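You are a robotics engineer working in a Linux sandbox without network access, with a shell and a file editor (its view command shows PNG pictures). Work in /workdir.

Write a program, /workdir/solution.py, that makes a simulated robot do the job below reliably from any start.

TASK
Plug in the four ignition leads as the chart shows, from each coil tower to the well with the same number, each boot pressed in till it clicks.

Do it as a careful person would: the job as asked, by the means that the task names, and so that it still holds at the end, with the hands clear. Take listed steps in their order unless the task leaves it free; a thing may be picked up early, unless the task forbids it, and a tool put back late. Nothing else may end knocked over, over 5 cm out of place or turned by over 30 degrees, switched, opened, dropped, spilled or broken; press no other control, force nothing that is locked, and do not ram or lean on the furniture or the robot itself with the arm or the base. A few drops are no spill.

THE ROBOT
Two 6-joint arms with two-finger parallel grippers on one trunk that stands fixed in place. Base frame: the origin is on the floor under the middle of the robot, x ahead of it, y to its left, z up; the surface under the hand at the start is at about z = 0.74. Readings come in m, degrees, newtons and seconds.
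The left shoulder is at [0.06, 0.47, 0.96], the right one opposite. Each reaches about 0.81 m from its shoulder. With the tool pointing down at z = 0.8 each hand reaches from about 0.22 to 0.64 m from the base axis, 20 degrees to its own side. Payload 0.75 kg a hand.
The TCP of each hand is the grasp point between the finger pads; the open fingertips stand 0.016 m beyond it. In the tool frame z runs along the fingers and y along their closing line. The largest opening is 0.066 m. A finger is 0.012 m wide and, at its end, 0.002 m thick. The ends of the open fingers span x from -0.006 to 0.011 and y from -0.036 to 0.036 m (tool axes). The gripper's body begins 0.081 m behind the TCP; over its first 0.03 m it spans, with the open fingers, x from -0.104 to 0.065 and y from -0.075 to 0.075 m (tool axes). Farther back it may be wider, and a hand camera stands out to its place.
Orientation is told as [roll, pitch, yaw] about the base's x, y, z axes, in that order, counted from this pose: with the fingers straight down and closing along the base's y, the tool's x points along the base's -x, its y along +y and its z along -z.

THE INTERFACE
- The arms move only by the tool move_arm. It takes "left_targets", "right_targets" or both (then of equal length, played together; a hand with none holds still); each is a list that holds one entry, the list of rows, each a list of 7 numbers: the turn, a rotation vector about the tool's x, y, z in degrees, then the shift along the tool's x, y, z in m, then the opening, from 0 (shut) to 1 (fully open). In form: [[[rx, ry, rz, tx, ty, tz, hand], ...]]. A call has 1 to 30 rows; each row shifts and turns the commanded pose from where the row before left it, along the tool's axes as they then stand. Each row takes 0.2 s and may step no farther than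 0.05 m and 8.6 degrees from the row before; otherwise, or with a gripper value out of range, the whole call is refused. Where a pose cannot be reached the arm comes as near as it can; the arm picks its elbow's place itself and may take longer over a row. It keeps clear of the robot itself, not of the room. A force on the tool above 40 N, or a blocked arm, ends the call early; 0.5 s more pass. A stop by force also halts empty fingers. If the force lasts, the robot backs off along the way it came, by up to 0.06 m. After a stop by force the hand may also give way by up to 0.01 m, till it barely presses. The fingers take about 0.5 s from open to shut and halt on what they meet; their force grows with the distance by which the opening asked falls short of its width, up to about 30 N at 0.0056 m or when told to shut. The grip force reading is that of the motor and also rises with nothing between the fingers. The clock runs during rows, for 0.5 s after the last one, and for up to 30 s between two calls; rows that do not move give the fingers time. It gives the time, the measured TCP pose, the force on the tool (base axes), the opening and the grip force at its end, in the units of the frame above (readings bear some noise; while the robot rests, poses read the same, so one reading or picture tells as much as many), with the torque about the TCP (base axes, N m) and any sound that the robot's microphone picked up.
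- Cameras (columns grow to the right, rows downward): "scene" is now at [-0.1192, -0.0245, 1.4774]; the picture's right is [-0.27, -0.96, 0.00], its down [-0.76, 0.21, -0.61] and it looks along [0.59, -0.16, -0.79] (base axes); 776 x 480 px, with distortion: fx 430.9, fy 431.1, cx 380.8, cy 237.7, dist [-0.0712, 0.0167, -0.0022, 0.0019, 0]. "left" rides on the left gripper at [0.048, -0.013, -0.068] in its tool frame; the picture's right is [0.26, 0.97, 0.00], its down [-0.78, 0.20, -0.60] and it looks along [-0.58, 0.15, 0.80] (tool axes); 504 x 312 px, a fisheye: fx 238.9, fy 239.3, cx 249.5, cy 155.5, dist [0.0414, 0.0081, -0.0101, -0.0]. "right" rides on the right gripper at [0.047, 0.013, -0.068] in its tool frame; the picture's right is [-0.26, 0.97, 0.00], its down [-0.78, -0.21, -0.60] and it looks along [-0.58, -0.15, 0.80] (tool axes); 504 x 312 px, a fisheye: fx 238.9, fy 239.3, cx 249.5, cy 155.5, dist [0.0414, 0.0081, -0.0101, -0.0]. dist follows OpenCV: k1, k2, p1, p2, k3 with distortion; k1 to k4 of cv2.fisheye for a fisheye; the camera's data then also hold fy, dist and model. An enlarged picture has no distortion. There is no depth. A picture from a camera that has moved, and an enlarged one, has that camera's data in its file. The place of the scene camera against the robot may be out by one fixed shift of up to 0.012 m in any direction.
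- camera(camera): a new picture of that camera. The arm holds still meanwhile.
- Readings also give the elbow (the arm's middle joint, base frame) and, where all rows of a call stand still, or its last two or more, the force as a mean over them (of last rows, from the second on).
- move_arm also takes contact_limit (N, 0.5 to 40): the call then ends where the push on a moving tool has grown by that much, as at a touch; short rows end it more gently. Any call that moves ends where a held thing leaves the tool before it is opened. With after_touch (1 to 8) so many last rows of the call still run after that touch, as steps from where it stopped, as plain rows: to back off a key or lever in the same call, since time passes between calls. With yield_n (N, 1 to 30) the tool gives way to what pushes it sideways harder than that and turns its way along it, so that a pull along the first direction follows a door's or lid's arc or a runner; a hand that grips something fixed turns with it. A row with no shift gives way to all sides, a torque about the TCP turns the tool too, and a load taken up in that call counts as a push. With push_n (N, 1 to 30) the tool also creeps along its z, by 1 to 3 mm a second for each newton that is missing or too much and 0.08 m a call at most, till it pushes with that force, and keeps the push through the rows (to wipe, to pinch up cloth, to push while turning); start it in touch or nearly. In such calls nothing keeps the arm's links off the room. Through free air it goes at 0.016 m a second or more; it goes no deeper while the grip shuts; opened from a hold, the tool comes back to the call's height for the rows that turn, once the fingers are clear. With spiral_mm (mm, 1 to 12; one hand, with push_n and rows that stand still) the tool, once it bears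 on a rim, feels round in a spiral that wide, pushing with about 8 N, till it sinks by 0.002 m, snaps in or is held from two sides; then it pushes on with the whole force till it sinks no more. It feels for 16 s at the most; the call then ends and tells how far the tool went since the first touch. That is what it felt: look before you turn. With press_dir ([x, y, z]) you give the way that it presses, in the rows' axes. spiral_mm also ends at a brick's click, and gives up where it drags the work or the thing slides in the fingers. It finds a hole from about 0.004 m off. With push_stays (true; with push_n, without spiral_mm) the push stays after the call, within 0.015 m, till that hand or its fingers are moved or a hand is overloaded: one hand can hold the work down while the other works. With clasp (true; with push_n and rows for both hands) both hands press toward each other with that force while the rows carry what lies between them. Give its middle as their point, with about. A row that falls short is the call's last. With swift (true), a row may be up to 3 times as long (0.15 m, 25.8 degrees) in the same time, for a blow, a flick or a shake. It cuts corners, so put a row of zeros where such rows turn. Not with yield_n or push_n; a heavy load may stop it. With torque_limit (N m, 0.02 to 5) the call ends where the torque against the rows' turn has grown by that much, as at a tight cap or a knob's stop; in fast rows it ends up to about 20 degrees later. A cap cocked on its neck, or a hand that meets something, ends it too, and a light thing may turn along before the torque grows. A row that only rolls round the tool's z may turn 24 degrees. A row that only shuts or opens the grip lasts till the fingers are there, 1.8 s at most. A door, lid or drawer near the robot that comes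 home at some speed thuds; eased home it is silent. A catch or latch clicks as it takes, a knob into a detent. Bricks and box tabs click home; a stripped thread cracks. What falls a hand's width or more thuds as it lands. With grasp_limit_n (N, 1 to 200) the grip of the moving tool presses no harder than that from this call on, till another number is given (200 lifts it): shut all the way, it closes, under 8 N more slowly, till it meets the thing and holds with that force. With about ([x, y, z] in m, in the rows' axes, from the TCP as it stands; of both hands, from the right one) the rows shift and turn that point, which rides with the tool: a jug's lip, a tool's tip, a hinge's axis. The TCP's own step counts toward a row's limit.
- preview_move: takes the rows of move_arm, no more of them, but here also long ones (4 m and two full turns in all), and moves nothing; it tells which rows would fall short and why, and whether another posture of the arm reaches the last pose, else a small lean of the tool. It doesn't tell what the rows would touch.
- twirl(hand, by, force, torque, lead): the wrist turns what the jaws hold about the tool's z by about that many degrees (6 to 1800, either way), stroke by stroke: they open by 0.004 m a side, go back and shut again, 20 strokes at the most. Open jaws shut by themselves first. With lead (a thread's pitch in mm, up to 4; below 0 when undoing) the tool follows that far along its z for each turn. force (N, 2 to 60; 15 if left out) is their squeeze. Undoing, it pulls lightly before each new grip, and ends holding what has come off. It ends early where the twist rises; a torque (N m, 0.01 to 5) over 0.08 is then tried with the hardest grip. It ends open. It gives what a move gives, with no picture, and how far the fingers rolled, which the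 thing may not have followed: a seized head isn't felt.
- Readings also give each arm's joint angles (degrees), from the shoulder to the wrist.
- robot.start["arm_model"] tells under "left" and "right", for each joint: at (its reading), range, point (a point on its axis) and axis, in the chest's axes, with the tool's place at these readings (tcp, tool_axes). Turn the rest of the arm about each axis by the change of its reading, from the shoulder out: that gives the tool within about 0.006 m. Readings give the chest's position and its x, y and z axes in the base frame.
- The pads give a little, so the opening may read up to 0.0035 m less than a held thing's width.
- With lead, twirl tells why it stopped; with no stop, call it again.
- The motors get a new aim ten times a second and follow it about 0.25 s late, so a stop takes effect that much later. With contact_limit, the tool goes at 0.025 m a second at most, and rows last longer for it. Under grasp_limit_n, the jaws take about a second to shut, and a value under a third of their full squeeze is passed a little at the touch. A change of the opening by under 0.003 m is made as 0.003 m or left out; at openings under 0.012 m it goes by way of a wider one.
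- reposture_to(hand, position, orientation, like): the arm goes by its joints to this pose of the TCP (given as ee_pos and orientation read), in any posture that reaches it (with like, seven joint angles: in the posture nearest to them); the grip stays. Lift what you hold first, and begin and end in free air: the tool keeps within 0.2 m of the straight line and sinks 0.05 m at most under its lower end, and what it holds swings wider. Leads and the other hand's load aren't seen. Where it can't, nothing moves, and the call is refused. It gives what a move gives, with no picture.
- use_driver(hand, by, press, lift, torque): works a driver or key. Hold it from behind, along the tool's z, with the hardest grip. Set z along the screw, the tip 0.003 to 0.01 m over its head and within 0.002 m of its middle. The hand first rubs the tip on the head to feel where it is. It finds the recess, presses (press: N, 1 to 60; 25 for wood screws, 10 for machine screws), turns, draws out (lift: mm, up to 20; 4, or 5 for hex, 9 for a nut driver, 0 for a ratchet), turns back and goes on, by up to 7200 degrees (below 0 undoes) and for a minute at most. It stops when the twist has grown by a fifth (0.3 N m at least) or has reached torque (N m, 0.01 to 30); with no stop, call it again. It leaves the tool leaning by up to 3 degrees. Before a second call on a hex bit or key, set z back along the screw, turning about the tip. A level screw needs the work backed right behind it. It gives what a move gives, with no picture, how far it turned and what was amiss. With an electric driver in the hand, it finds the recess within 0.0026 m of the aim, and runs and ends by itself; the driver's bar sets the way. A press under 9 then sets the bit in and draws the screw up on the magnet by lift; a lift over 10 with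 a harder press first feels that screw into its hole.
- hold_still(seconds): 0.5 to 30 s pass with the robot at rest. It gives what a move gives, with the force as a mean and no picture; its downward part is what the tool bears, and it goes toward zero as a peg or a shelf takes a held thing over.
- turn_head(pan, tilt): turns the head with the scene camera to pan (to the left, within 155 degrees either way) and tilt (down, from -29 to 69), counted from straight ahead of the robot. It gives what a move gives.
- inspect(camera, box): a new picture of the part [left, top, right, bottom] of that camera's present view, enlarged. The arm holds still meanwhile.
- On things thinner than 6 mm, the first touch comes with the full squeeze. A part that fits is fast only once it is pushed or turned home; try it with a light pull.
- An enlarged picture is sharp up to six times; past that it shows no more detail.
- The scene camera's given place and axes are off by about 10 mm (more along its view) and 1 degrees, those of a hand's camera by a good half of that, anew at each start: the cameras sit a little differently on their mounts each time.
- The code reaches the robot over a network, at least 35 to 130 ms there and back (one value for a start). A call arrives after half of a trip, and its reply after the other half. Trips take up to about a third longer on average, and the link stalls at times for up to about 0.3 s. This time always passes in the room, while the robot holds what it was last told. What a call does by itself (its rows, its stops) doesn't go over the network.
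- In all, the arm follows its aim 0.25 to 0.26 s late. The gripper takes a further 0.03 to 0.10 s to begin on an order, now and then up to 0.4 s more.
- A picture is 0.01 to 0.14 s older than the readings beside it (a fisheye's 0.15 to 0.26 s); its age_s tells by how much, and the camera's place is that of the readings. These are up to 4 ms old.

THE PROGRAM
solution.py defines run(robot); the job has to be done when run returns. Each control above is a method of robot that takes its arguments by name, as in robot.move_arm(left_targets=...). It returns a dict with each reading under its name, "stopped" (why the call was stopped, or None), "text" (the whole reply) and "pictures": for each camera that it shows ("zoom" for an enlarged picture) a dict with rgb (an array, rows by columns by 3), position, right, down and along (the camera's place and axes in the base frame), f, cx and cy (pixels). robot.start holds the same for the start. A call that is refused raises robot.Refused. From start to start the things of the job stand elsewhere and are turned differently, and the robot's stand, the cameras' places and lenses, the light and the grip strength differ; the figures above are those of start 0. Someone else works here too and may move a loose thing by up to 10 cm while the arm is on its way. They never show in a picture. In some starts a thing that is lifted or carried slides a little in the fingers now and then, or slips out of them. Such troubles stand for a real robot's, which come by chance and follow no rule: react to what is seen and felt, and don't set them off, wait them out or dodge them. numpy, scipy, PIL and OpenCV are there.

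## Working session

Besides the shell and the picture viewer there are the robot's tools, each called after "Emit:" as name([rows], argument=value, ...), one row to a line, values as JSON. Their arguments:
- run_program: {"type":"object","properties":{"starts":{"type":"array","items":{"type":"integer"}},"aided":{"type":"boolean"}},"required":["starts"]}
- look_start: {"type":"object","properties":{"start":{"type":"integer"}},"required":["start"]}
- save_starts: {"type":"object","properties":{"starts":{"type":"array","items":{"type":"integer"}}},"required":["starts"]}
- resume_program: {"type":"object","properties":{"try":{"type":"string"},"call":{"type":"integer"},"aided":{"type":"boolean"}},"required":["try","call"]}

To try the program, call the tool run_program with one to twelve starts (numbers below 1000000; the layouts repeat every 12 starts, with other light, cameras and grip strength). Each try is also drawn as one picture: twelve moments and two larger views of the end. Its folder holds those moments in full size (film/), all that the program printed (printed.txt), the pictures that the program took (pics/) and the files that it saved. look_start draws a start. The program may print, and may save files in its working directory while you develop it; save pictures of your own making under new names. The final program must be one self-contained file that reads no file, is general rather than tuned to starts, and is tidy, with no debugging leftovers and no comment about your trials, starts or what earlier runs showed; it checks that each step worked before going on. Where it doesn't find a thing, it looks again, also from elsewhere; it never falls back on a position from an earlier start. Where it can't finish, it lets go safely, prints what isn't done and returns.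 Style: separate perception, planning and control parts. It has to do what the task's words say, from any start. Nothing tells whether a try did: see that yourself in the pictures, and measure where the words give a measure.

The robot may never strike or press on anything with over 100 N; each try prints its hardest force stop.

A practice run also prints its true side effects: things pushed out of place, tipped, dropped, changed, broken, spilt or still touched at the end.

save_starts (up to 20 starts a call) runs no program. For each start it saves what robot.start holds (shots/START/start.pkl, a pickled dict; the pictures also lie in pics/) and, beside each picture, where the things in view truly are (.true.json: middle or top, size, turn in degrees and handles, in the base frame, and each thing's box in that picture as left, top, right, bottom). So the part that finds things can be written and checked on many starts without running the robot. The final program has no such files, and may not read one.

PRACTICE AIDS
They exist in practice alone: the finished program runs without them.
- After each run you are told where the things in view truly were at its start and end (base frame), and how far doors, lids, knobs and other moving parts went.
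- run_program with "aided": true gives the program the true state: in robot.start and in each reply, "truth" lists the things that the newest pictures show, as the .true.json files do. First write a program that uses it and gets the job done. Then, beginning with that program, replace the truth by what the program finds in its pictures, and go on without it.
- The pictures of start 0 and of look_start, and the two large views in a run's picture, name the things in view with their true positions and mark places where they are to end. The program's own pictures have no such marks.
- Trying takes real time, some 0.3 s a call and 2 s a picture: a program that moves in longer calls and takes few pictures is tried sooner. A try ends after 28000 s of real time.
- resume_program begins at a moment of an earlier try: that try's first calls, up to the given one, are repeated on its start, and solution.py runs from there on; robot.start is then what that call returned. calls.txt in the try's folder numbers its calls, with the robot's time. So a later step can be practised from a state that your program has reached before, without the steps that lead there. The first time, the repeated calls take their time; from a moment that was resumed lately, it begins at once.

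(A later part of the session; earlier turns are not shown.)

```bash
cd /workdir && cat src/p0_geometry.py src/p1_fit.py src/p2_models.py
```

```text
"""Plugs four ignition leads from the coil towers into the wells with the same number.

For each lead one hand picks the grey boot off the table and holds it up, and the other hand
takes the hanging black boot. Each boot is then measured in the fingers and against the engine
with the hand's camera, set over its socket and pressed in until the snap is heard.
"""
import itertools
from collections import namedtuple

import cv2
import numpy as np
from scipy.spatial.transform import Rotation

# ======================================================================================
# Geometry
# ======================================================================================

TABLE = 0.74
EX, EY, UP = np.eye(3)


def norm(v):
    return np.linalg.norm(v, axis=-1)


def unit(v):
    v = np.asarray(v, float)
    return v / (norm(v)[..., None] + 1e-12)


def flat(v):
    return np.asarray(v, float) * [1, 1, 0]


def wrap(degrees):
    return (degrees + 180) % 360 - 180


def angle(a, b):
    return np.degrees(np.arccos(np.clip(unit(a) @ unit(b), -1, 1)))


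def turn(vector):
    """Rotation matrix of a rotation vector in degrees."""
    return cv2.Rodrigues(np.radians(np.asarray(vector, float)))[0]


def turn_of(R):
    """Rotation vector, in degrees, of a rotation matrix."""
    return Rotation.from_matrix(R).as_rotvec(degrees=True)


def frame(z, x):
    """Rotation whose third axis is z and whose first axis is as near to x as can be."""
    z = unit(z)
    y = unit(np.cross(z, x))
    return np.column_stack([np.cross(y, z), y, z])


def pose(R=np.eye(3), p=(0, 0, 0)):
    T = np.eye(4)
    T[:3, :3], T[:3, 3] = R, p
    return T


def inverse(T):
    return pose(T[:3, :3].T, -T[:3, :3].T @ T[:3, 3])


def apply(T, points):
    return np.asarray(points, float) @ T[:3, :3].T + T[:3, 3]


def shifted(T, shift):
    return pose(T[:3, :3], T[:3, 3] + shift)


def nudge(x, about=(0, 0, 0)):
    """Small motion: a turn x[:3] (degrees) about a point, then a shift x[3:6]."""
    R = turn(x[:3])
    return pose(R, about - R @ about + x[3:6])


# ======================================================================================
# Perception: cameras and the fitting of outlines to pictures
# ======================================================================================

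# How brightness, redness and yellowness change from inside an outline to outside it.
DARK, BRIGHT, BLUE = np.array([[1.7, 0, 0], [-1.7, 0, 0], [1.2, 0, 0.4]])
RED, GOLD, ANY = np.array([[0, -0.6, 0], [0, 0, -0.8], [0, 0, 0]])

Outline = namedtuple("Outline", "point tangent outward contrast")
Fit = namedtuple("Fit", "pose x support cost")


def join(outlines):
    return Outline(*map(np.concatenate, zip(*outlines)))


def select(outline, keep):
    return Outline(*(part[keep] for part in outline))


def piece(point, tangent, outward, contrast):
    point = np.atleast_2d(point)
    return Outline(point, *(np.broadcast_to(v, point.shape) for v in (tangent, outward, contrast)))


def segment(a, b, outward, contrast, spacing=0.003):
    a, b = np.asarray(a, float), np.asarray(b, float)
    n = max(int(norm(b - a) / spacing), 1)
    return piece(a + np.outer((np.arange(n) + 0.5) / n, b - a), unit(b - a), outward, contrast)


def circle(centre, radius, contrast, n=16):
    a = np.arange(n) * 2 * np.pi / n
    outward = np.column_stack([np.cos(a), np.sin(a), 0 * a])
    return piece(centre + radius * outward, np.cross(UP, outward), outward, contrast)


def rectangle(centre, half, contrast):
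    return join([segment(centre + (n - t) * half, centre + (n + t) * half, n, contrast)
                 for n, t in ((EX, EY), (-EX, EY), (EY, EX), (-EY, EX))])


def behind_boxes(eye, points, boxes):
    """Which points are hidden from the eye by boxes given as (low corner, high corner)."""
    ray = points - eye + 1e-9
    hidden = np.zeros(len(points), bool)
    for low, high in boxes:
        a, b = (low - eye) / ray, (high - eye) / ray
        enter, leave = np.minimum(a, b).max(1), np.maximum(a, b).min(1)
        hidden |= (enter < leave) & (enter < 0.99) & (leave > 0)
    return hidden


class View:
    """A picture with the model and the place of its camera."""

    def __init__(self, picture):
        self.rgb = np.asarray(picture["rgb"])
        self.size = np.array(self.rgb.shape[1::-1])
        self.focal = np.array([picture["f"], picture.get("fy", picture["f"])])
        self.centre = np.array([picture["cx"], picture["cy"]])
        self.fisheye = picture.get("model") == "fisheye"
        self.dist = np.asarray(picture.get("dist", np.zeros(5)), float)
        u, _, vt = np.linalg.svd(np.column_stack([picture[k] for k in ("right", "down", "along")]))
        self.pose = pose(u @ vt, picture["position"])
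        self.smooth = cv2.GaussianBlur(self.rgb.astype(np.float32), (0, 0), 0.7)
        self._slopes = {}

    def pixels(self, points):
        """Pixels of points given in the camera's frame."""
        x, y, z = np.moveaxis(np.asarray(points, float), -1, 0)
        if self.fisheye:
            r = np.hypot(x, y) + 1e-12
            t = np.minimum(np.arctan2(r, z), 1.45)
            gain = t * np.polyval([*self.dist[::-1], 1], t * t) / r
            a, b = x * gain, y * gain
        else:
            k1, k2, p1, p2, k3 = self.dist
            a, b = x / np.maximum(z, 1e-3), y / np.maximum(z, 1e-3)
            r2 = np.minimum(a * a + b * b, 4)
            gain = np.polyval([k3, k2, k1, 1], r2)
            a, b = (a * gain + 2 * p1 * a * b + p2 * (r2 + 2 * a * a),
                    b * gain + 2 * p2 * a * b + p1 * (r2 + 2 * b * b))
        return np.stack([a, b], -1) * self.focal + self.centre

    def project(self, points):
        """Pixels of points given in the base frame."""
        return self.pixels(apply(inverse(self.pose), points))

    def rays(self, pixels):
        """Directions of pixels in the base frame."""
        pixels = np.asarray(pixels, float)
        m = (pixels - self.centre) / self.focal
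        for _ in range(8):
            r = norm(m)[..., None] + 1e-9
            ray = np.concatenate([m * np.sin(r) / r, np.cos(r)] if self.fisheye else [m, r * 0 + 1], -1)
            m = m + (pixels - self.pixels(ray)) / self.focal
        return unit(ray) @ self.pose[:3, :3].T

    def at_height(self, pixels, z):
        ray, eye = self.rays(pixels), self.pose[:3, 3]
        return eye + ray * ((z - eye[2]) / ray[..., 2:])

    def shows(self, pixels, margin=3):
        inside = ((pixels > margin) & (pixels < self.size - 1 - margin)).all(-1)
        return inside & (norm((pixels - self.centre) / self.focal) < 1.08) if self.fisheye else inside

    @staticmethod
    def sample(image, pixels):
        grid = pixels.reshape(len(pixels), -1, 2).astype(np.float32)
        values = cv2.remap(image, grid, None, cv2.INTER_LINEAR)
        return values.reshape(pixels.shape[:-1] + image.shape[2:])

    def slopes(self, blur):
        """Gradients of brightness, redness and yellowness along the columns and the rows."""
        if blur not in self._slopes:
            r, g, b = cv2.split(cv2.GaussianBlur(self.rgb.astype(np.float32), (0, 0), blur))
            light = (r + g + b) / 3
            image = cv2.merge([light, np.log((r + 25) / (g + 25)), np.log((g + 25) / (b + 25))])
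            gain = np.full_like(image, (blur + 0.6) / 32)
            gain[..., 0] /= cv2.GaussianBlur(light, (0, 0), 5) + 40
            self._slopes[blur] = [cv2.Scharr(image, -1, *order) * gain for order in ((1, 0), (0, 1))]
        return self._slopes[blur]

    def edge_strength(self, pixels, normal, contrast, blur):
        """Strength, 0 to 1, of the wanted edge of each outline point at several pixels."""
        gx, gy = (self.sample(g, pixels) for g in self.slopes(blur))
        nx, ny = normal[:, :1, None], normal[:, 1:, None]

        def change(slope):
            return np.where(contrast.any(1)[:, None], np.einsum("nkc,nc->nk", slope, contrast),
                            norm(slope * [1.2, 1, 2]))

        strength = np.maximum(change(gx * nx + gy * ny) - 0.3 * np.abs(change(gy * nx - gx * ny)), 0)
        return strength / (strength + 0.08)


class Fitter:
    """Fits a shape to a view.

    shape(eye) gives the outline that an eye in the shape's own frame sees, and place(x) the
    shape's pose in the base frame. The parameters x are expected near 0, within about spread.
    hidden(points), for points in the base frame, tells which of them something else covers.
    """

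    def __init__(self, view, shape, place, spread, hidden=None):
        self.view, self.shape, self.place, self.hidden = view, shape, place, hidden
        self.spread = np.asarray(spread, float)
        self.to_camera = inverse(view.pose)

    def pixels(self, x, points):
        return self.view.pixels(apply(self.to_camera @ self.place(x), points))

    def contour(self, x):
        """The visible outline with its pixels and their outward normals."""
        T = self.place(x)
        outline = self.shape(apply(np.linalg.inv(T), self.view.pose[:3, 3]))
        pixels = self.pixels(x, outline.point)
        along = self.pixels(x, outline.point + 2e-4 * outline.tangent) - pixels
        out = self.pixels(x, outline.point + 2e-4 * outline.outward) - pixels
        normal = unit(along[:, ::-1] * [1, -1])
        normal *= np.sign((normal * out).sum(1))[:, None]
        keep = self.view.shows(pixels)
        if self.hidden:
            keep &= ~self.hidden(apply(T, outline.point))
        return select(outline, keep), pixels[keep], normal[keep]

    def solve(self, x, points, normal, target, weight, tolerance):
        """Robust least squares that brings the points onto their target lines."""
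        for _ in range(3):
            now = self.pixels(x, points)
            error = ((target - now) * normal).sum(1)
            J = np.column_stack([((self.pixels(x + step, points) - now) * normal).sum(1) * 100
                                 for step in np.diag(self.spread) / 100])
            w = weight / (1 + (error / tolerance) ** 2) / max(tolerance, 1) ** 2
            x = x + self.spread * np.linalg.solve(J.T @ (J * w[:, None]) + np.eye(len(x)),
                                                  J.T @ (w * error) - x / self.spread)
        return x

    def matches(self, x, reach):
        """For each outline point, the best edge within reach along its normal."""
        outline, pixels, normal = self.contour(x)
        if len(pixels) < 8:
            return None
        steps = np.arange(-reach - 0.5, reach + 0.6, 0.5)
        strength = self.view.edge_strength(pixels[:, None] + normal[:, None] * steps[:, None], normal,
                                           outline.contrast, 0.7 if reach < 5 else 1.3)
        before, mid, after = strength[:, :-2], strength[:, 1:-1], strength[:, 2:]
        merit = mid * ((mid >= before) & (mid > after)) * np.exp(-(steps[1:-1] / reach) ** 2)
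        best = np.arange(len(pixels)), merit.argmax(1)
        bend = np.minimum(before[best] + after[best] - 2 * mid[best], -1e-6)
        offset = steps[1:-1][best[1]] + np.clip(0.25 * (before[best] - after[best]) / bend, -0.5, 0.5)
        return outline, pixels, normal, offset, mid[best] * (merit[best] > 0)

    def refine(self, x, reaches=(8, 6, 4, 3, 2, 2)):
        for reach in reaches:
            found = self.matches(x, reach)
            if found is None:
                return Fit(self.place(x), x, 0, np.inf)
            outline, pixels, normal, offset, strength = found
            x = self.solve(x, outline.point, normal, pixels + normal * offset[:, None], strength, reach / 3)
        support = strength * np.exp(-(offset / 1.5) ** 2)
        return Fit(self.place(x), x, support.mean(), ((x / self.spread) ** 2).sum() / 2 - support.sum())

    def slide(self, x, reach):
        """Slides the outline over the picture; gives the two best places as (score, x, shift)."""
        outline, pixels, normal = self.contour(x)
        if len(pixels) < 8:
            return []
        steps = np.arange(-reach, reach + 1, 2.0)
        shifts = np.stack(np.meshgrid(steps, steps), -1).reshape(-1, 2)
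        score = self.view.edge_strength(pixels[:, None] + shifts, normal, outline.contrast, 2.0).mean(0)
        first = score.argmax()
        second = (score * (norm(shifts - shifts[first]) > 8)).argmax()
        return [(score[i], x, shifts[i]) for i in (first, second)]

    def search(self, guesses, reach, keep=6):
        """The best fit from some guesses of x, each of which may be off by reach pixels."""
        places = [p for x in guesses for p in self.slide(np.asarray(x, float), reach)]
        fits = [Fit(self.place(0 * self.spread), 0 * self.spread, 0, np.inf)]
        for _, x, shift in sorted(places, key=lambda p: -p[0])[:keep]:
            outline, pixels, normal = self.contour(x)
            fits.append(self.refine(self.solve(x, outline.point, normal, pixels + shift, 1000, 100)))
        return min(fits, key=lambda fit: fit.cost)


# ======================================================================================
# Perception: the shapes of the engine, the fingers and the boots
# ======================================================================================

# The engine's frame lies on the table under the middle of the wells, x away from the robot.
WELLS = [np.array([0, y, 0.0726]) for y in (0.105, 0.035, -0.035, -0.105)]
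TOWERS = [np.array([x, y, 0.0646]) for x in (-0.0663, -0.1103) for y in (0.024, -0.024)]
WELL_LABELS = [np.array([-0.0235, w[1], 0.0668]) for w in WELLS]
TOWER_LABELS = [np.array([t[0], 0.0399 * np.sign(t[1]), 0.0409]) for t in TOWERS]
PLATE = np.array([(x, y, 0) for x, y in [(0.047, 0.1648), (-0.0428, 0.1648), (-0.0428, 0.0676), (-0.14, 0.0676),
                                         (-0.14, -0.0676), (-0.0428, -0.0676), (-0.0428, -0.1648), (0.047, -0.1648)]])
ENGINE_BOXES = (
    [(np.array(low), np.array(high)) for low, high in [
        ((-0.031, -0.139, 0), (0.035, 0.139, 0.065)), ((-0.042, -0.146, 0), (0.046, 0.146, 0.009)),
        ((-0.123, -0.049, 0), (-0.053, 0.049, 0.040)), ((-0.102, -0.057, 0), (-0.074, 0.057, 0.032))]]
    + [(t - [0.009, 0.009, 0.03], t + [0.009, 0.009, -0.001]) for t in TOWERS]
    + [(w - [0.012, 0.012, 0.01], w + [0.012, 0.012, -0.001]) for w in WELLS])


def engine_outline(eye):
    parts = []
    for a, b in zip(PLATE, np.roll(PLATE, -1, 0)):
        outward = np.cross(unit(b - a), UP)
        lift = UP * (0 if (eye - a) @ outward > 0 else 0.0046)
        parts.append(segment(a + lift, b + lift, outward, BLUE, 0.004))
    for well, label in zip(WELLS, WELL_LABELS):
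        frame_of_label = rectangle(label, np.array([0.005, 0.0074, 0]), DARK)
        parts += [circle(well, 0.0072, DARK, 20), select(frame_of_label, frame_of_label.outward[:, 0] < 0.5)]
    for tower, label in zip(TOWERS, TOWER_LABELS):
        side = unit(np.cross(UP, eye - tower))
        parts += [circle(tower, 0.004, DARK, 12), circle(tower, 0.0094, ANY),
                  rectangle(label, np.array([0.0074, 0.0058, 0]), BRIGHT)]
        parts += [segment(tower + s * 0.0097 - UP * 0.002, tower + s * 0.0097 - UP * 0.015, s, DARK)
                  for s in (side, -side)]
    outline = join(parts)
    return select(outline, ~behind_boxes(eye, outline.point, ENGINE_BOXES))


def finger_outline(width):
    """The ends of both fingers as the hand's camera sees them, in the tool's frame."""
    parts = []
    for s in (1, -1):
        front, outer, back, inner = (np.array([x, s * (width / 2 + y), z]) for x, y, z in (
            (0.010, 0, 0.016), (0.0138, 0.0078, -0.004), (-0.0005, 0, 0.016), (-0.0076, 0, -0.02)))
        parts += [segment(front, outer, s * EY, DARK, 0.0018), segment(front, back, UP, DARK, 0.0013),
                  segment(back, inner, -s * EY, DARK)]
    return join(parts)


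def behind_fingers(eye, points, width):
    """Which points the fingers hide from the hand's camera, all in the tool's frame."""
    ray = points - eye
    crossing = eye + ray * ((0.010 - eye[0]) / np.minimum(ray[:, :1], -1e-6))
    beside = np.abs(crossing[:, 1]) - width / 2
    return (beside > -0.002) & (crossing[:, 2] < np.clip(0.019 - 1.1 * beside, -0.025, 0.019))


class BootKind:
    """A boot as a body of revolution; its frame lies in the tip, z toward the cable.

    The profile's rows are the distance from the tip and the radius, in mm, and the contrast of
    the face that ends there. grip is where the fingers take it, seat how deep it goes in, and
    support how well a picture has to bear out its outline.
    """

    def __init__(self, name, profile, grip, seat, support):
        self.name, self.grip, self.seat, self.support = name, grip, seat, support
        self.along, self.radii = np.array([row[:2] for row in profile]).T / 1000
        self.contrasts = [row[2] for row in profile[1:]]
        self.length, self.radius = self.along[-2], self.radii.max()

    def outline(self, eye):
        toward = unit(flat(eye))
        side = np.cross(UP, toward)
        normals = unit(np.column_stack([np.diff(self.along), -np.diff(self.radii)]))
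        # Each face is seen from its middle line round to this angle on either side.
        limits = np.arccos(np.clip(
            (self.radii[:-1] * normals[:, 0] - normals[:, 1] * (eye[2] - self.along[:-1]))
            / np.maximum(normals[:, 0] * norm(flat(eye)), 1e-9), -1, 1))

        def radial(a):
            return np.multiply.outer(np.cos(a), toward) + np.multiply.outer(np.sin(a), side)

        def arc(i, first, last, normal, contrast):
            n = int(abs(last - first) * self.radii[i] / 0.001 + 0.5)
            out = radial(first + (last - first) * (np.arange(n) + 0.5) / max(n, 1))
            return piece(out * self.radii[i] + UP * self.along[i], np.cross(UP, out),
                         out * normal[0] + UP * normal[1], contrast)

        parts = []
        for (i, limit), s in itertools.product(enumerate(limits), (1, -1)):
            if 0 < limit < np.pi:
                out = radial(s * limit)
                a, b = (out * self.radii[k] + UP * self.along[k] for k in (i, i + 1))
                parts.append(segment(a, b, out * normals[i, 0] + UP * normals[i, 1], self.contrasts[i], 0.002))
            if i == 0:
                continue
            (r0, z0), (r1, z1) = normals[i - 1], normals[i]
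            if r0 * z1 - z0 * r1 > 0:
                parts.append(arc(i, s * limits[i - 1], s * limit, normals[i - 1] + normals[i], self.contrasts[i]))
            elif self.contrasts[i - 1] is not self.contrasts[i]:
                thin, outward = (i, -1) if r1 > r0 else (i - 1, 1)
                parts.append(arc(i, 0, s * min(limits[i - 1], limit), (0, outward), self.contrasts[thin]))
        outline = join(parts)
        # Leave out what the boot itself hides and what is seen against the same material.
        steps = np.arange(-0.021, 0.04, 0.002)
        ray = outline.point[:, None] + unit(eye - outline.point)[:, None] * steps[:, None]
        inside = norm(ray[..., :2]) < np.interp(ray[..., 2], self.along, self.radii, left=0, right=0) - 0.0003
        material = np.array(self.contrasts)[np.searchsorted(self.along[1:-1], ray[..., 2])]
        same = (material == outline.contrast[:, None]).all(-1)
        return select(outline, ~(inside & (same | (steps > 0.002))).any(1))


BLACK = BootKind("black", [(0, 0, None), (0, 5.5, DARK), (1.5, 7, DARK), (32, 7, DARK), (32, 9.5, DARK),
                           (33, 10.5, DARK), (56, 10.5, DARK), (60, 8, DARK), (60, 5.7, DARK), (70, 4.5, DARK),
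                           (70, 3.5, -RED), (76, 3.5, RED)], grip=0.048, seat=0.032, support=0.55)
GREY = BootKind("grey", [(0, 0, None), (0, 2.8, GOLD), (1.2, 4, GOLD), (15, 4, GOLD), (15, 8, ANY),
                         (16, 9, ANY), (38.5, 9, ANY), (43, 6.5, ANY), (43, 5.5, ANY), (53, 4.5, ANY),
                         (53, 3.5, -RED), (59, 3.5, RED)], grip=0.030, seat=0.015, support=0.36)
```

```bash
cd /workdir && cat src/p3_find.py src/p4_plan.py
```

```text
# ======================================================================================
# Perception: finding things in pictures
# ======================================================================================

def ramp(value, zero, one):
    return np.clip((value - zero) / (one - zero), 0, 1)


def colour_maps(view):
    """How red, black, grey and golden each pixel is, with the pale table taken as white."""
    pixels = view.smooth[::4, ::4].reshape(-1, 3)
    white = np.median(pixels[pixels.min(1) > np.percentile(pixels.min(1), 70)], 0)
    r, g, b = np.moveaxis((view.smooth + 6) / (white + 6), -1, 0)
    red = ramp(r / np.maximum(g, b), 1.6, 2.4) * ramp(r, 0.12, 0.25)
    black = ramp(np.maximum(r, g), 0.45, 0.28) * (1 - red)
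    grey = ramp(b / r, 0.8, 1.0) * ramp(g, 0.15, 0.3) * ramp(g, 1.0, 0.85)
    gold = ramp(b / g, 0.75, 0.55) * ramp(g / r, 0.5, 0.65) * ramp(r, 0.2, 0.35)
    maps = dict(red=red, black=black, grey=grey, gold=gold, no_black=1 - black)
    return {name: m.astype(np.float32) for name, m in maps.items()}


# Patches of a boot and its surroundings: a colour, the distances from the tip and from the axis in mm.
PATCHES = {
    BLACK: [("red", (73, 77, 81), (0,)), ("black", (36, 44, 52), (-7, 0, 7)), ("black", (4, 12, 20, 28), (-3, 3)),
            ("black", (58, 62, 66), (0,)), ("no_black", (6, 14, 22), (-13, 13))],
    GREY: [("red", (56, 60, 64), (0,)), ("grey", (19, 27, 35), (-5, 0, 5)), ("gold", (3, 7, 11), (-2, 0, 2)),
           ("grey", (41, 45, 49), (0,))],
}


def spot_boots(view, kind, locate, axes, count):
    """Rough poses of boots that continue a red cable.

    locate(pixels) gives the points in space at which cable seen at these pixels may lie, and
    axes are the directions from the tip to the cable that are tried.
    """
    maps = colour_maps(view)
    ends = locate(np.argwhere(maps["red"] > 0.7)[:, ::-1].astype(float))
    ends = ends[np.unique(np.round(ends / 0.003), axis=0, return_index=True)[1]][:20000]
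    if not len(ends):
        return []
    tips, scores = [], []
    for axis in axes:
        tip = ends - axis * (kind.length + 0.002)
        side = unit(np.cross(axis, tip - view.pose[:3, 3]))
        score = 1
        for colour, along, across in PATCHES[kind]:
            s, d = np.array(list(itertools.product(along, across))).T[..., None] / 1000
            score = score * view.sample(maps[colour], view.project(tip[:, None] + s * axis + d * side[:, None])).mean(1)
        tips.append(tip)
        scores.append(score)
    tips, scores, found = np.array(tips), np.array(scores), []
    middles = view.project(tips + np.asarray(axes)[:, None] * kind.length / 2)
    while len(found) < count and scores.max() > 0.05:
        i, j = np.unravel_index(scores.argmax(), scores.shape)
        found.append(pose(frame(axes[i], view.pose[:3, 2]), tips[i, j]))
        scores[norm(middles - middles[i, j]) < 0.015 * view.focal[0] / norm(tips[i, j] - view.pose[:3, 3])] = 0
    return found


def fit_boot(view, kind, guess, spread, hidden=None):
    """Refines a boot's pose; spread is that of its turns about x and y and of its shifts."""
    middle = UP * kind.length / 2
    fitter = Fitter(view, kind.outline, lambda x: guess @ nudge(np.insert(x, 2, 0), middle), spread, hidden)
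    return fitter.search([np.zeros(5)], 6)


def lying_boots(view, kind, table, within, hidden=None, spread=0.002):
    """Poses of the boots of a kind that lie on a table of that height, where within(points) holds."""
    def locate(pixels):
        points = view.at_height(pixels, table + kind.radius)
        return points[within(points)]

    boots = []
    for guess in spot_boots(view, kind, locate, [turn(UP * a) @ EX for a in np.arange(0, 360, 7.5)], 8):
        guess = pose(frame(guess[:3, 2], UP), guess[:3, 3])
        fit = fit_boot(view, kind, guess, [8, 3, spread, 0.006, 0.006], hidden)
        if fit.support > kind.support and all(norm(fit.pose[:3, 3] - b[:3, 3]) > 0.012 for b in boots):
            boots.append(fit.pose)
    return boots


def hanging_boot(view, kind, near, within, hidden):
    """The pose of a boot that hangs on its cable, its middle within so far of a point; or None."""
    eye = view.pose[:3, 3]

    def locate(pixels):
        ranges = norm(near - eye) + np.arange(-within, within + 0.001, 0.012)
        points = (eye + view.rays(pixels) * ranges[ranges > 0.05, None, None]).reshape(-1, 3)
        return points[norm(points - near) < within + kind.length / 2]

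    ahead, side = unit(flat(near - eye)), unit(np.cross(UP, near - eye))
    axes = [turn(ahead * a) @ turn(side * b) @ UP for a in range(-48, 49, 6) for b in (-15, 15)]
    fits = [fit_boot(view, kind, guess, [15, 15, 0.02, 0.02, 0.02], hidden)
            for guess in spot_boots(view, kind, locate, axes, 4)]
    best = min(fits, key=lambda fit: fit.cost, default=None)
    return best.pose if best and best.support > kind.support * 0.8 else None


def held_boot(view, kind, tool, width, expected, sure=False):
    """The fit of a boot between the fingers, which squash it; expected is its pose in the tool."""
    pinch = UP * kind.grip
    eye = apply(inverse(tool), view.pose[:3, 3])
    squash = min((width + 0.0012) / (2 * kind.radius), 1)

    def rigid(x):
        return expected @ nudge(np.insert(x[:5], 2, 0), pinch)

    def hidden(points):
        local = apply(inverse(tool), points)
        return behind_fingers(eye, local, width) & (local[:, 2] > -0.012) & (np.abs(local[:, 1]) > width / 2 - 0.001)

    fitter = Fitter(view, kind.outline, lambda x: tool @ rigid(x) @ np.diag([1, squash + x[5], 1, 1]),
                    [3, 10, 0.004, 0.0015, 0.008, 0.08], hidden)
    guesses = [np.zeros(6)] if sure else [(0, a, d, 0, s, 0) for a in (-14, 0, 14) for d in (-0.004, 0.004)
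                                           for s in (-0.008, 0, 0.008)]
    fit = fitter.search(guesses, int(view.focal[0] / 16))
    return fit._replace(pose=rigid(fit.x))


def find_engine(view):
    """The engine's pose in a picture of the whole table."""
    fitter = Fitter(view, engine_outline, lambda x: pose(turn(UP * x[2]), [0.54 + x[0], x[1], TABLE]), [0.1, 0.1, 15])
    return fitter.search([(0, y, a) for y in (-0.12, 0, 0.12) for a in np.arange(-18, 19, 6)], 36)


def fit_engine(view, guess, degrees, metres, hidden=None):
    """Refines the engine's pose where the camera may be off by about so much."""
    eye, along = apply(inverse(guess), view.pose[:3, 3]), guess[:3, :3].T @ view.pose[:3, 2]
    fitter = Fitter(view, engine_outline, lambda x: guess @ nudge(x, eye), [degrees] * 3 + [metres] * 3, hidden)
    steps = (-1.3, 0, 1.3) if metres > 0.005 else (0,)
    reach = 2 * view.focal[0] * np.hypot(np.radians(degrees), metres / norm(eye))
    return fitter.search([np.r_[along * a * degrees, along * d * metres] for a in steps for d in steps],
                         int(np.clip(reach, 10, 56)))


def fit_fingers(view, tool, width):
    """The pose of the tool that agrees with where its open fingers are seen."""
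    outline, eye = finger_outline(width), apply(inverse(tool), view.pose[:3, 3])
    fitter = Fitter(view, lambda _: outline, lambda x: tool @ nudge(x, eye), [0.3, 0.3, 0.6, 0.005, 0.005, 0.005])
    return fitter.search([np.r_[0, 0, 0, unit(eye) * d] for d in (-0.008, 0, 0.008)], 40)


def scene_correction(view, engine):
    """The turn about the scene camera, and the shift, that stand the seen engine on the table."""
    level = turn(UP * turn_of(engine[:3, :3])[2]) @ engine[:3, :3].T
    turned = nudge(np.r_[turn_of(level), 0, 0, 0], view.pose[:3, 3])
    way = unit(view.pose[:3, 2] - UP)
    return shifted(turned, way * (TABLE - (turned @ engine)[2, 3]) / way[2])


# ======================================================================================
# Planning
# ======================================================================================

SLANT = {GREY: 35, BLACK: 30}               # degrees by which the fingers lean toward a held boot's tip
PINCH = np.array([0.004, 0, 0.007])         # where a boot's axis crosses the pads, in the tool's frame
TOOL_DOWN = np.diag([-1.0, 1, -1])


class Kinematics:
    """One arm's chain: base yaw, shoulder, elbow and a three-joint wrist. side is 1 left, -1 right."""

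    UPPER, FORE, HAND, CRANK = 0.3059, 0.30, 0.1997, 11.31
    LIMITS = np.array([(-175, 175), (-104, 70), (2, 178), (-175, 175), (-105, 126), (-175, 175)])
    TO_TOOL = np.array([[0, 0, 1], [0, 1, 0], [-1, 0, 0]])

    def __init__(self, side):
        self.side, self.shoulder = side, np.array([0.06, 0.47 * side, 0.96])

    def forward(self, q):
        base = turn(UP * -self.side * q[0])
        fore = base @ turn(EY * (q[1] + q[2] - 90))
        wrist = self.shoulder + base @ turn(EY * (q[1] + self.CRANK)) @ UP * self.UPPER + fore[:, 0] * self.FORE
        R = fore @ turn(EX * -self.side * q[3]) @ turn(EY * q[4]) @ turn(EX * -self.side * q[5]) @ self.TO_TOOL
        return pose(R, wrist + R[:, 2] * self.HAND)

    def jacobian(self, q, point=(0, 0, 0)):
        """Shift of a point of the tool and the tool's turn in radians, per degree of each joint."""
        T = self.forward(q)
        moved = [self.forward(q + 0.01 * e) for e in np.eye(6)]
        return np.array([np.r_[apply(M, point) - apply(T, point), np.radians(turn_of(M[:3, :3] @ T[:3, :3].T))]
                         for M in moved]).T / 0.01

    def solutions(self, T):
        wrist = T[:3, 3] - self.HAND * T[:3, 2] - self.shoulder
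        span = norm(wrist)
        if span >= self.UPPER + self.FORE:
            return []
        heading, rise = np.degrees([np.arctan2(wrist[1], wrist[0]), np.arcsin(wrist[2] / span)])
        upper, fore = (np.degrees(np.arccos(np.clip((a * a + span * span - b * b) / (2 * a * span), -1, 1)))
                       for a, b in ((self.UPPER, self.FORE), (self.FORE, self.UPPER)))
        lift, pitch = 90 - rise - upper - self.CRANK, fore - rise
        M = (turn(UP * heading) @ turn(EY * pitch)).T @ T[:3, :3] @ self.TO_TOOL.T
        roll, bend, twist = np.degrees([np.arctan2(M[1, 0], -M[2, 0]), np.arccos(np.clip(M[0, 0], -1, 1)),
                                        np.arctan2(M[0, 1], M[0, 2])])
        return [np.array([-self.side * heading, lift, pitch + 90 - lift, wrap(flip - self.side * roll),
                          -bend if flip else bend, wrap(flip - self.side * twist)]) for flip in (0, 180)]

    def margin(self, q):
        """Degrees to the nearest joint limit; the wrist's rolls need more room than the rest."""
        return (np.minimum(q - self.LIMITS[:, 0], self.LIMITS[:, 1] - q) * [1, 1, 1, 0.3, 1, 0.3]).min()

    def posture(self, T, near):
        """The joint angles for a pose, preferring those near others and away from the limits."""
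        fitting = [q for q in self.solutions(T) if self.margin(q) > 0]
        return min(fitting, default=None,
                   key=lambda q: np.abs(q - near).sum() + 8 * np.maximum(np.abs(q[[3, 5]]) - 130, 0).sum())

    def room(self, T):
        """Degrees of room that the joints have at a pose; below 0 if it is out of reach."""
        return max((self.margin(q) for q in self.solutions(T)), default=-30)

    def bend(self, T):
        """How far the wrist is from stretched, where it moves badly."""
        return max((q[4] for q in self.solutions(T)), default=0)


def nominal_hold(kind, slant=None):
    """A boot's pose in the tool's frame when it is held as intended."""
    axis = -turn(EY * -(SLANT[kind] if slant is None else slant)) @ EX
    return pose(frame(axis, np.cross(EY, axis)), PINCH - axis * kind.grip)


def tool_pose(hold, tip, axis, heading):
    """The tool's pose that puts a held boot's tip and axis there, the fingers pointing along heading."""
    R = frame(axis, heading) @ frame(hold[:3, 2], UP).T
    return pose(R, tip - R @ hold[:3, 3])


def compass(degrees):
    return turn(UP * degrees) @ EX


def hand_clearance(points, at, heading):
    """Room, seen from above, between upright boots at these points and a hand that holds one."""
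    offsets = flat(np.reshape(points, (-1, 3)) - at)
    back, aside = -offsets @ heading, np.abs(offsets @ np.cross(UP, heading))
    stations = np.arange(-0.01, 0.14, 0.005)
    half_width = np.interp(stations, [-0.01, 0.01, 0.035, 0.07], [0.014, 0.022, 0.042, 0.08])
    return np.hypot(back[:, None] - stations, np.maximum(aside[:, None] - half_width, 0)).min(initial=1)


def plan_heading(kinematics, kind, socket, occupied):
    """The way the fingers should point to plug a boot in, with the cost of that choice."""
    options = []
    for degrees in range(10, 95, 5):
        heading = compass(-kinematics.side * degrees)
        seated = tool_pose(nominal_hold(kind), socket - UP * kind.seat, UP, heading)
        cost = (abs(degrees - 68) / 40 + max(9 - kinematics.room(seated), 0) ** 2 / 8
                + max(28 - kinematics.bend(seated), 0) ** 2 / 60
                + max(0.025 - hand_clearance(occupied, socket, heading), 0) ** 2 * 2e4)
        options.append((cost, degrees))
    cost, degrees = min(options)
    return compass(-kinematics.side * degrees), cost


def plan_pick(kinematics, boot):
    """The slant and the tool's pose with which a lying grey boot can be taken, or None."""
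    for slant in range(SLANT[GREY], -1, -5):
        grasp = tool_pose(nominal_hold(GREY, slant), boot[:3, 3], boot[:3, 2], -UP)
        if min(kinematics.room(grasp), kinematics.room(shifted(grasp, UP * 0.08))) > 4:
            return slant, grasp
    return None


def between(A, B, share):
    """The pose that far along the straight way from A to B."""
    return pose(A[:3, :3] @ turn(turn_of(A[:3, :3].T @ B[:3, :3]) * share), A[:3, 3] + (B[:3, 3] - A[:3, 3]) * share)


def within_reach(kinematics, T, room=8):
    """The pose, drawn toward the shoulder as far as the joints need."""
    for _ in range(20):
        if kinematics.room(T) > room or norm(T[:3, 3] - kinematics.HAND * T[:3, 2] - kinematics.shoulder) < 0.5:
            break
        T = shifted(T, unit(flat(kinematics.shoulder - T[:3, 3])) * 0.01)
    return T
```

```bash
cd /workdir && cat src/p6_control.py src/p7_job.py; cat dev/build.sh dev/extra.py dev/shim.py dev/show.py
```

```text
# ======================================================================================
# Control: the robot and its arms
# ======================================================================================

class Setback(Exception):
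    """A step did not work out."""


class Link:
    """Passes calls to the robot and keeps its latest readings."""

    def __init__(self, robot):
        self.robot, self.readings = robot, dict(robot.start)

    def call(self, name, **arguments):
        try:
            reply = getattr(self.robot, name)(**arguments)
        except self.robot.Refused as refusal:
            raise Setback(f"{name} was refused: {refusal}") from None
        self.readings.update(reply)
        return reply

    def wait(self, seconds):
        self.call("hold_still", seconds=seconds)

    def picture(self, camera, box=None):
        if box is None:
            return View(self.call("camera", camera=camera)["pictures"][camera])
        return View(self.call("inspect", camera=camera, box=[int(b) for b in box])["pictures"]["zoom"])

    def play(self, rows, **limits):
        """Plays each arm's rows together; gives the last reply."""
        for first in range(0, len(next(iter(rows.values()))), 30):
            targets = {arm.name + "_targets": [part[first:first + 30]] for arm, part in rows.items()}
            reply = self.call("move_arm", **targets, **limits)
            if reply["stopped"]:
                break
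        return reply

    def glide(self, goals, step=0.03, **limits):
        """Moves arms along straight lines, starting and ending gently."""
        length = max(max(norm(T[:3, 3] - arm.tool[:3, 3]) / step,
                         norm(turn_of(arm.tool[:3, :3].T @ T[:3, :3])) / 7) for arm, T in goals.items())
        speeds = np.ones(int(length) + 1)
        speeds = np.r_[0.3, 0.7, speeds[1:], 0.7, 0.3] if length > 2 else speeds
        shares = np.cumsum(speeds) / speeds.sum()
        return self.play({arm: arm.rows([between(arm.tool, T, s) for s in shares]) for arm, T in goals.items()},
                         **limits)


def box_round(view, points, margin=0):
    pixels = view.project(points)
    return np.r_[np.maximum(pixels.min(0) - margin, 0), np.minimum(pixels.max(0) + margin, view.size - 1)]


class Arm:
    """One arm. Its poses are in the frame of its own readings, which is a little off the true one."""

    FULL_OPENING = 0.066
    STIFFNESS = np.array([4.4, 4.4, 4.6, 0.9, 1.4, 0.6])      # N m per degree of each joint

    def __init__(self, link, side):
        self.link, self.side, self.name = link, side, "left" if side > 0 else "right"
        self.kinematics = Kinematics(side)
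        self.opening = self.FULL_OPENING
        self.mount = np.eye(4)          # moves the camera from its given to its measured place
        self.kind = self.hold = None    # the held boot and its pose in the tool's frame

    def reading(self, name):
        return self.link.readings[f"{self.name}_{name}"]

    @property
    def tool(self):
        R = Rotation.from_euler("xyz", self.reading("orientation"), degrees=True).as_matrix()
        return pose(R @ TOOL_DOWN, self.reading("ee_pos"))

    @property
    def joints(self):
        return np.delete(self.reading("joint angles"), 2)

    @property
    def wrench(self):
        return np.r_[self.reading("contact_force"), self.reading("ft_torque")]

    @property
    def width(self):
        return self.reading("gripper_width")

    @property
    def boot(self):
        return self.tool @ self.hold

    def picture(self, box=None):
        view = self.link.picture(self.name, box)
        view.pose = self.tool @ self.mount @ inverse(self.tool) @ view.pose
        return view

    def cover(self, view):
        """A test of which points the fingers and a held boot hide from the camera."""
        to_tool, width, kind, hold = inverse(self.tool), self.width, self.kind, self.hold
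        eye = apply(to_tool, view.pose[:3, 3])

        def hidden(points):
            local = apply(to_tool, points)
            covered = behind_fingers(eye, local, width)
            if kind:
                r, thin = kind.radius, kind.radii[2] + 0.001
                covered |= behind_boxes(apply(inverse(hold), eye), apply(inverse(hold), local), [
                    (np.array([-r, -r, kind.seat]), np.array([r, r, 0.2])),
                    (np.array([-thin, -thin, -0.001]), np.array([thin, thin, kind.seat]))])
            return covered
        return hidden

    def rows(self, poses, start=None):
        rows, last = [], self.tool if start is None else start
        for T in poses:
            step, last = inverse(last) @ T, T
            rows.append([*map(float, np.r_[turn_of(step[:3, :3]), step[:3, 3]]), self.opening / self.FULL_OPENING])
        return rows

    def glide(self, T, step=0.03, **limits):
        return self.link.glide({self: T}, step, **limits)

    def reach(self, T, step=0.02, tolerance=0.002):
        """Goes straight to a pose and makes up for what the soft joints fall short."""
        for _ in range(3):
            if self.glide(T, step)["stopped"]:
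                raise Setback(f"the {self.name} arm met something")
            if norm(self.tool[:3, 3] - T[:3, 3]) < tolerance:
                break

    def swing(self, T):
        """Goes to a pose by the joints."""
        q = self.kinematics.posture(T, self.joints)
        if q is None:
            raise Setback(f"a pose is out of the {self.name} arm's reach")
        orientation = Rotation.from_matrix(T[:3, :3] @ TOOL_DOWN).as_euler("xyz", degrees=True)
        reply = self.link.call("reposture_to", hand=self.name, position=T[:3, 3].tolist(),
                               orientation=orientation.tolist(), like=np.insert(q, 2, 0).tolist())
        if reply["stopped"]:
            raise Setback(f"the {self.name} arm met something")

    def set_opening(self, opening):
        self.opening = opening
        self.link.play({self: self.rows([self.tool] * 3)})

    def turn_joints(self, change, count=1, **limits):
        path = [self.kinematics.forward(self.joints + change * k / count) for k in range(count + 1)]
        return self.link.play({self: self.rows(path[1:], path[0])}, **limits)

    def trim(self, point, goal, tolerance=0.0004):
        """Brings a point of the tool over a goal by the wrist alone, whose joints stick the least."""
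        for _ in range(6):
            error = (goal - apply(self.tool, point))[:2]
            if norm(error) < tolerance:
                break
            J = self.kinematics.jacobian(self.joints, point)[:, 3:]
            change = np.linalg.lstsq(np.vstack([J[:2], 0.02 * J[3:]]), np.r_[error, 0, 0, 0], rcond=None)[0]
            self.turn_joints(np.r_[0, 0, 0, change * min(1, 3 / norm(change))])

    def bear_down(self, force):
        """Changes the push to about this force straight down and lets side loads go."""
        wrench = self.wrench
        surplus = np.r_[0.6 * wrench[:2], wrench[2] - force, 0.3 * wrench[3:]]
        change = np.degrees(self.kinematics.jacobian(self.joints).T @ surplus) / self.STIFFNESS
        return self.turn_joints(change, 2)


# ======================================================================================
# Control: the job
# ======================================================================================

class Job:
    def __init__(self, robot):
        self.link = Link(robot)
        self.arms = {side: Arm(self.link, side) for side in (1, -1)}
        self.overview = self.engine = self.scene_fix = None
        self.occupied = []

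    # ---- looking ---------------------------------------------------------------------

    def park(self, arm):
        arm.swing(pose(TOOL_DOWN, [0.28, 0.38 * arm.side, 1.10]))

    def prepare(self):
        for arm in self.arms.values():
            self.park(arm)
        self.link.call("turn_head", pan=0, tilt=50)
        for arm in self.arms.values():
            fit = fit_fingers(arm.picture(), arm.tool, arm.width)
            arm.mount = inverse(fit.pose) @ arm.tool
        self.overview = self.link.picture("scene")
        rough = find_engine(self.overview).pose
        view = self.link.picture("scene", box_round(self.overview, apply(rough, PLATE), 25))
        engine = fit_engine(view, rough, 1, 0.01).pose
        self.scene_fix = scene_correction(view, engine)
        self.engine = self.scene_fix @ engine

    def scene(self, points, margin=0):
        view = self.link.picture("scene", box_round(self.overview, apply(inverse(self.scene_fix), points), margin))
        view.pose = self.scene_fix @ view.pose
        return view

    def loose_leads(self, side):
        middle = self.engine[1, 3]
        view = self.scene([(x, middle + side * y, TABLE) for x in (0.24, 0.72) for y in (-0.02, 0.56)])
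        return lying_boots(view, GREY, TABLE, lambda p: (p[:, 0] > 0.2) & (p[:, 0] < 0.75) & (abs(p[:, 1]) < 0.7))

    def measure_hold(self, arm, sure=False):
        view = arm.picture()
        fit = held_boot(view, arm.kind, arm.tool, arm.width, arm.hold, sure)
        if fit.support < 0.3:
            raise Setback(f"the {arm.kind.name} boot is not seen in the hand")
        arm.hold = fit.pose
        return view

    # ---- taking a lead ---------------------------------------------------------------

    def pick(self, arm, boot):
        arm.set_opening(0.04)
        slant, grasp = plan_pick(arm.kinematics, boot)
        arm.swing(within_reach(arm.kinematics, shifted(grasp, UP * 0.22)))
        for height in (0.08, 0.025):
            arm.reach(shifted(grasp, UP * height), tolerance=0.004)
            view = arm.picture()
            seen = lying_boots(view, GREY, boot[2, 3] - GREY.radius, lambda p: norm(p - boot[:3, 3]) < 0.2,
                               arm.cover(view), 0.01)
            if not seen:
                raise Setback("the grey boot is not where it was")
            boot = min(seen, key=lambda b: norm(b[:3, 3] - boot[:3, 3]))
            slant, grasp = plan_pick(arm.kinematics, boot)
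        arm.reach(shifted(grasp, UP * 0.012), 0.01)
        arm.glide(shifted(grasp, UP * -0.004), 0.002, contact_limit=5)
        arm.set_opening(0)
        arm.kind, arm.hold = GREY, nominal_hold(GREY, slant)
        self.measure_hold(arm)
        arm.glide(shifted(arm.tool, UP * 0.08))
        arm.glide(within_reach(arm.kinematics, shifted(arm.tool, UP * 0.2)))

    def present(self, arm):
        side, x = arm.side, self.engine[0, 3] - 0.15
        for at, lean in (((x + 0.02, side * 0.26, 1.03), 0), ((x, side * 0.08, 1.0), 20)):
            heading = compass(-side * 25)
            axis = turn(heading * side * lean) @ UP
            arm.swing(tool_pose(arm.hold, at - axis * GREY.grip, axis, heading))
        self.link.wait(1.5)
        return arm.tool[:3, 3] + np.cross(heading, UP) * side * 0.08 - UP * 0.135

    def take_over(self, arm, near):
        heading, hold = compass(-arm.side * 40), nominal_hold(BLACK)
        arm.set_opening(0.055)
        boot = pose(np.eye(3), near - UP * BLACK.length / 2)
        for back, within in ((0.10, 0.08), (0.045, 0.03), (0.02, 0.02)):
            grasp = tool_pose(hold, boot[:3, 3], boot[:3, 2], heading)
            stand = shifted(grasp, -grasp[:3, 2] * back * 0.5 - heading * back * 0.5)
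            if back == 0.10:
                arm.swing(shifted(stand, EY * arm.side * 0.12 + UP * 0.05))
            arm.reach(stand, tolerance=0.004)
            view = arm.picture()
            boot = hanging_boot(view, BLACK, apply(boot, UP * BLACK.length / 2), within, arm.cover(view))
            if boot is None:
                raise Setback("the black boot is not seen")
        arm.reach(tool_pose(hold, boot[:3, 3], boot[:3, 2], heading), 0.01)
        arm.set_opening(0)
        arm.kind, arm.hold = BLACK, hold
        self.measure_hold(arm)

    # ---- plugging --------------------------------------------------------------------

    def over(self, arm, socket, heading, back, up, engine=None):
        engine = self.engine if engine is None else engine
        return tool_pose(arm.hold, apply(engine, socket) + UP * up - heading * back, engine[:3, 2], heading)

    def plug(self, arm, socket, heading):
        engine = self.engine
        for back, up, degrees, metres in ((0.06, 0.05, 3, 0.014), (0.03, 0.015, 0.7, 0.003), (0, 0.005, 0.5, 0.002)):
            arm.reach(self.over(arm, socket, heading, back, up + 0.01 * (back == 0), engine), tolerance=0.003)
            if back == 0:
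                arm.glide(shifted(arm.tool, UP * (apply(engine, socket)[2] + up - arm.boot[2, 3])), 0.003)
                arm.trim(arm.hold[:3, 3], apply(engine, socket))
            view = self.measure_hold(arm, back < 0.05)
            fit = fit_engine(view, engine, degrees, metres, arm.cover(view))
            if fit.support < 0.3:
                raise Setback("the engine is not made out")
            engine = fit.pose
        hole = apply(engine, socket)
        for _ in range(12):
            arm.trim(arm.hold[:3, 3], hole)
            arm.glide(shifted(arm.tool, UP * -0.002), 0.001)
            self.note(arm, hole)
            if arm.boot[2, 3] < hole[2] - 0.003 or arm.wrench[2] > 7:
                break
        for _ in range(25):
            reply = arm.bear_down(min(arm.wrench[2] + 4, 32))
            self.note(arm, hole)
            if "snap" in str(reply.get("heard")) or arm.wrench[2] > 30:
                break
        else:
            raise Setback("no snap")
        if "snap" not in str(reply.get("heard")):
            raise Setback("no snap")
        for _ in range(2):
            arm.bear_down(0)
        self.occupied.append(apply(self.engine, socket))
        self.let_go(arm, heading)

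    def note(self, arm, hole):
        pass

    def let_go(self, arm, heading):
        arm.set_opening(2 * arm.kind.radius + 0.012)
        arm.kind = arm.hold = None
        arm.glide(shifted(arm.tool, -heading * 0.04 + UP * 0.02), 0.015)
        arm.glide(shifted(arm.tool, -heading * 0.06 + UP * 0.06))

    def fit_lead(self, well, tower):
        taker = self.arms[1 if well[1] > 0 else -1]
        holder = self.arms[-taker.side]
        boot = min(self.loose_leads(holder.side), key=lambda b: b[0, 3])
        self.pick(holder, boot)
        self.take_over(taker, self.present(holder))
        to_well = plan_heading(taker.kinematics, BLACK, apply(self.engine, well), self.occupied)[0]
        to_tower = plan_heading(holder.kinematics, GREY, apply(self.engine, tower),
                                self.occupied + [apply(self.engine, well)])[0]
        self.link.glide({taker: shifted(taker.tool, UP * 0.12 + EY * taker.side * 0.05),
                         holder: shifted(holder.tool, UP * 0.04 + EY * holder.side * 0.02)})
        waiting = shifted(self.over(holder, tower, to_tower, 0.04, 0.2), EY * holder.side * 0.02)
        holder.swing(waiting)
        taker.swing(self.over(taker, well, to_well, 0.06, 0.18))
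        self.link.glide({taker: self.over(taker, well, to_well, 0.06, 0.05), holder: shifted(waiting, UP * -0.09)})
        self.plug(taker, well, to_well)
        taker.swing(shifted(taker.tool, UP * 0.1 + EY * taker.side * 0.1))
        self.park(taker)
        self.plug(holder, tower, to_tower)
        holder.swing(shifted(holder.tool, UP * 0.1 + EY * holder.side * 0.1))
        self.park(holder)

    def run(self):
        self.prepare()
        for well, tower in ((1, 1), (2, 3), (3, 0), (0, 2)):
            self.fit_lead(WELLS[well], TOWERS[tower])


def run(robot):
    Job(robot).run()
#!/bin/bash
cd /workdir; if [ "$1" = final ]; then cat src/p*.py > solution.py; else cat src/p*.py dev/extra.py dev/shim.py > solution.py; fi; python3 -m py_compile solution.py
TRACE=['pick','present','take_over','plug','let_go','fit_lead']
def _note(self,arm,hole): say('   off',(arm.boot[:3,3]-hole)*1000,'F',arm.wrench[:3])
Job.note=_note
_pic=Arm.picture
_swing=Arm.swing
def swing(self,T):
    t=self.link.readings['t']; _swing(self,T); say('  swing',self.name,self.joints,f"{self.link.readings['t']-t:.1f}s")
    if self.kind: self.link.picture('scene',[150,60,630,360])
Arm.swing=swing


# ---- debug shim ----
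import pickle,traceback,sys,builtins
np.set_printoptions(precision=1,suppress=True,linewidth=200)
LOG=[]; TXT=[]; N=[0]; LINK=[None]
def say(*a): TXT.append(f'[{N[0]}] '+' '.join(str(x) for x in a))
_call=Link.call
def call(self,name,**kw):
    LINK[0]=self
    try: r=_call(self,name,**kw)
    except Setback as e: say('REFUSED',str(e)[:300]); raise
    N[0]+=1
    extra=[l[:200] for l in r['text'].split('\n') if not l.startswith(('t:','left_','right_','chest','head','taken','stops so far')) and 'times;' not in l and 'joints allow' not in l]
    if extra: say(name,extra)
    if name in('camera','inspect'):
        LOG.append(dict(n=N[0],cam=kw['camera'],tag=sys._getframe(3).f_code.co_name,pic=list(r['pictures'].values())[0],truth=r.get('truth'),last={k:v for k,v in self.readings.items() if k not in('pictures','text','truth')},fits=[],
                        mounts={a.name:a.mount for a in JOB[0].arms.values()},holds={a.name:(a.kind and a.kind.name,a.hold) for a in JOB[0].arms.values()}))
    return r
Link.call=call
_search=Fitter.search
def search(self,*a,**k):
    f=_search(self,*a,**k); m=self.matches(f.x,2) if np.isfinite(f.cost) else None; who=sys._getframe(1).f_code.co_name
    if m is not None and LOG: LOG[-1]['fits'].append(dict(who=who,px=m[1],good=m[4]*np.exp(-(m[3]/1.5)**2),x=f.x,support=f.support,pose=f.pose,cam=self.view.pose))
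    if who!='fit_boot': say(f'#{len(LOG)-1}',who,f'sup {f.support:.2f} cost {f.cost:.0f}',f.x*np.where(self.spread<.2,1000,1))
    return f
Fitter.search=search
def traced(cls,name):
    fn=getattr(cls,name)
    def w(self,*a,**k):
        say('>',name,*[x.name for x in a if isinstance(x,Arm)],'t',LINK[0] and LINK[0].readings['t'])
        try: return fn(self,*a,**k)
        except Setback as e: say('! in',name,':',e); raise
    setattr(cls,name,w)
for n_ in TRACE:
    if hasattr(Job,n_): traced(Job,n_)
_bd=Arm.bear_down
def bd(self,f):
    r=_bd(self,f); say(f'   bear {f:.0f} F',self.wrench[:3],'tip',self.boot[:3,3]*1000 if self.hold is not None else '','w',self.width); return r
Arm.bear_down=bd
JOB=[None]; _init=Job.__init__
def init(self,r): JOB[0]=self; _init(self,r)
Job.__init__=init
_run=run
def run(robot):
    try: _run(robot)
    except Exception as e:
        say(traceback.format_exc()[-900:]); print('EXC',repr(e)[:200])
    try:
        JOB[0].link.picture('scene',[200,100,580,340]); say('END t',JOB[0].link.readings['t'])
    except Exception: pass
    open('trace.txt','w').write('\n'.join(TXT)+'\n'); pickle.dump(LOG,open('log.pkl','wb'))
# usage: show.py run cols width [idx|a:b|tag|cam]
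import sys,glob,pickle,cv2,numpy as np
from PIL import Image,ImageDraw
run=sorted(glob.glob(f'/workdir/runs/{sys.argv[1]}*'))[0]; cols=int(sys.argv[2]); W=int(sys.argv[3]); H=int(W*0.62)
log=pickle.load(open(run+'/log.pkl','rb')); ix=[]
for a in sys.argv[4:]:
    if a.lstrip('-').isdigit(): ix.append(int(a)%len(log))
    elif ':' in a: ix+=list(range(len(log)))[slice(*[int(x) if x else None for x in a.split(':')])]
    else: ix+=[i for i,e in enumerate(log) if e['tag'].startswith(a) or e['cam']==a]
ix=ix or range(len(log)); M=Image.new('RGB',(W*cols,H*((len(ix)+cols-1)//cols)))
for i,j in enumerate(ix):
    e=log[j]; a=e['pic']['rgb']; k=min(W/a.shape[1],H/a.shape[0]); a=cv2.resize(a,None,fx=k,fy=k,interpolation=cv2.INTER_CUBIC if k>1 else cv2.INTER_AREA)
    for f in e['fits']:
        if f['who']=='fit_boot' and f['support']<.3: continue
        for p,g in zip(f['px'],f['good']): cv2.circle(a,tuple(int(c) for c in np.round(((p+.5)*k-.5)*16)),11,(0,255,0) if g>.25 else (255,0,255),-1,cv2.LINE_AA,4)
    im=Image.fromarray(a); ImageDraw.Draw(im).text((3,3),f"{j} n{e['n']} {e['cam']} {e['tag']}",fill=(0,255,255)); M.paste(im,((i%cols)*W,(i//cols)*H))
M.save('/workdir/tmp/a.png')
```

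```bash
cd /workdir && python3 dev/show.py 015 4 480 4: ; ls runs/015_start9 runs/015_start9/film; cat runs/015_start9/calls.txt | cut -c1-150
```

```text
runs/015_start9:
calls.txt
film
film.png
log.pkl
pics
printed.txt
solution.py
trace.txt

runs/015_start9/film:
00_0s.png
01_5s.png
02_11s.png
03_17s.png
04_23s.png
05_30s.png
06_30s.png
07_35s.png
08_41s.png
09_48s.png
10_54s.png
11_57s.png
1 1.5 s reposture_to
2 3.0 s reposture_to
3 4.2 s turn_head
4 4.2 s camera
5 4.5 s camera
6 4.7 s camera
7 6.9 s inspect
8 9.0 s inspect
9 10.7 s move_arm
10 12.7 s reposture_to
11 15.3 s move_arm
12 15.3 s camera
13 17.4 s move_arm
14 18.2 s move_arm
15 18.3 s camera
16 19.3 s move_arm
17 21.2 s move_arm
18 22.5 s move_arm
19 22.6 s camera
20 24.7 s move_arm
21 27.2 s move_arm
22 30.2 s reposture_to
23 30.2 s inspect
24 32.0 s reposture_to
25 32.0 s inspect
26 34.1 s hold_still
27 35.3 s move_arm
28 38.5 s reposture_to
29 41.1 s move_arm
30 42.0 s move_arm
31 42.0 s camera
32 44.8 s move_arm
33 45.7 s move_arm
34 45.8 s camera
35 48.1 s move_arm
36 48.9 s move_arm
37 48.9 s camera
38 51.0 s move_arm
39 51.8 s move_arm
40 52.5 s move_arm
41 54.1 s move_arm
42 54.2 s camera
43 56.7 s move_arm
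44 56.8 s inspect
```

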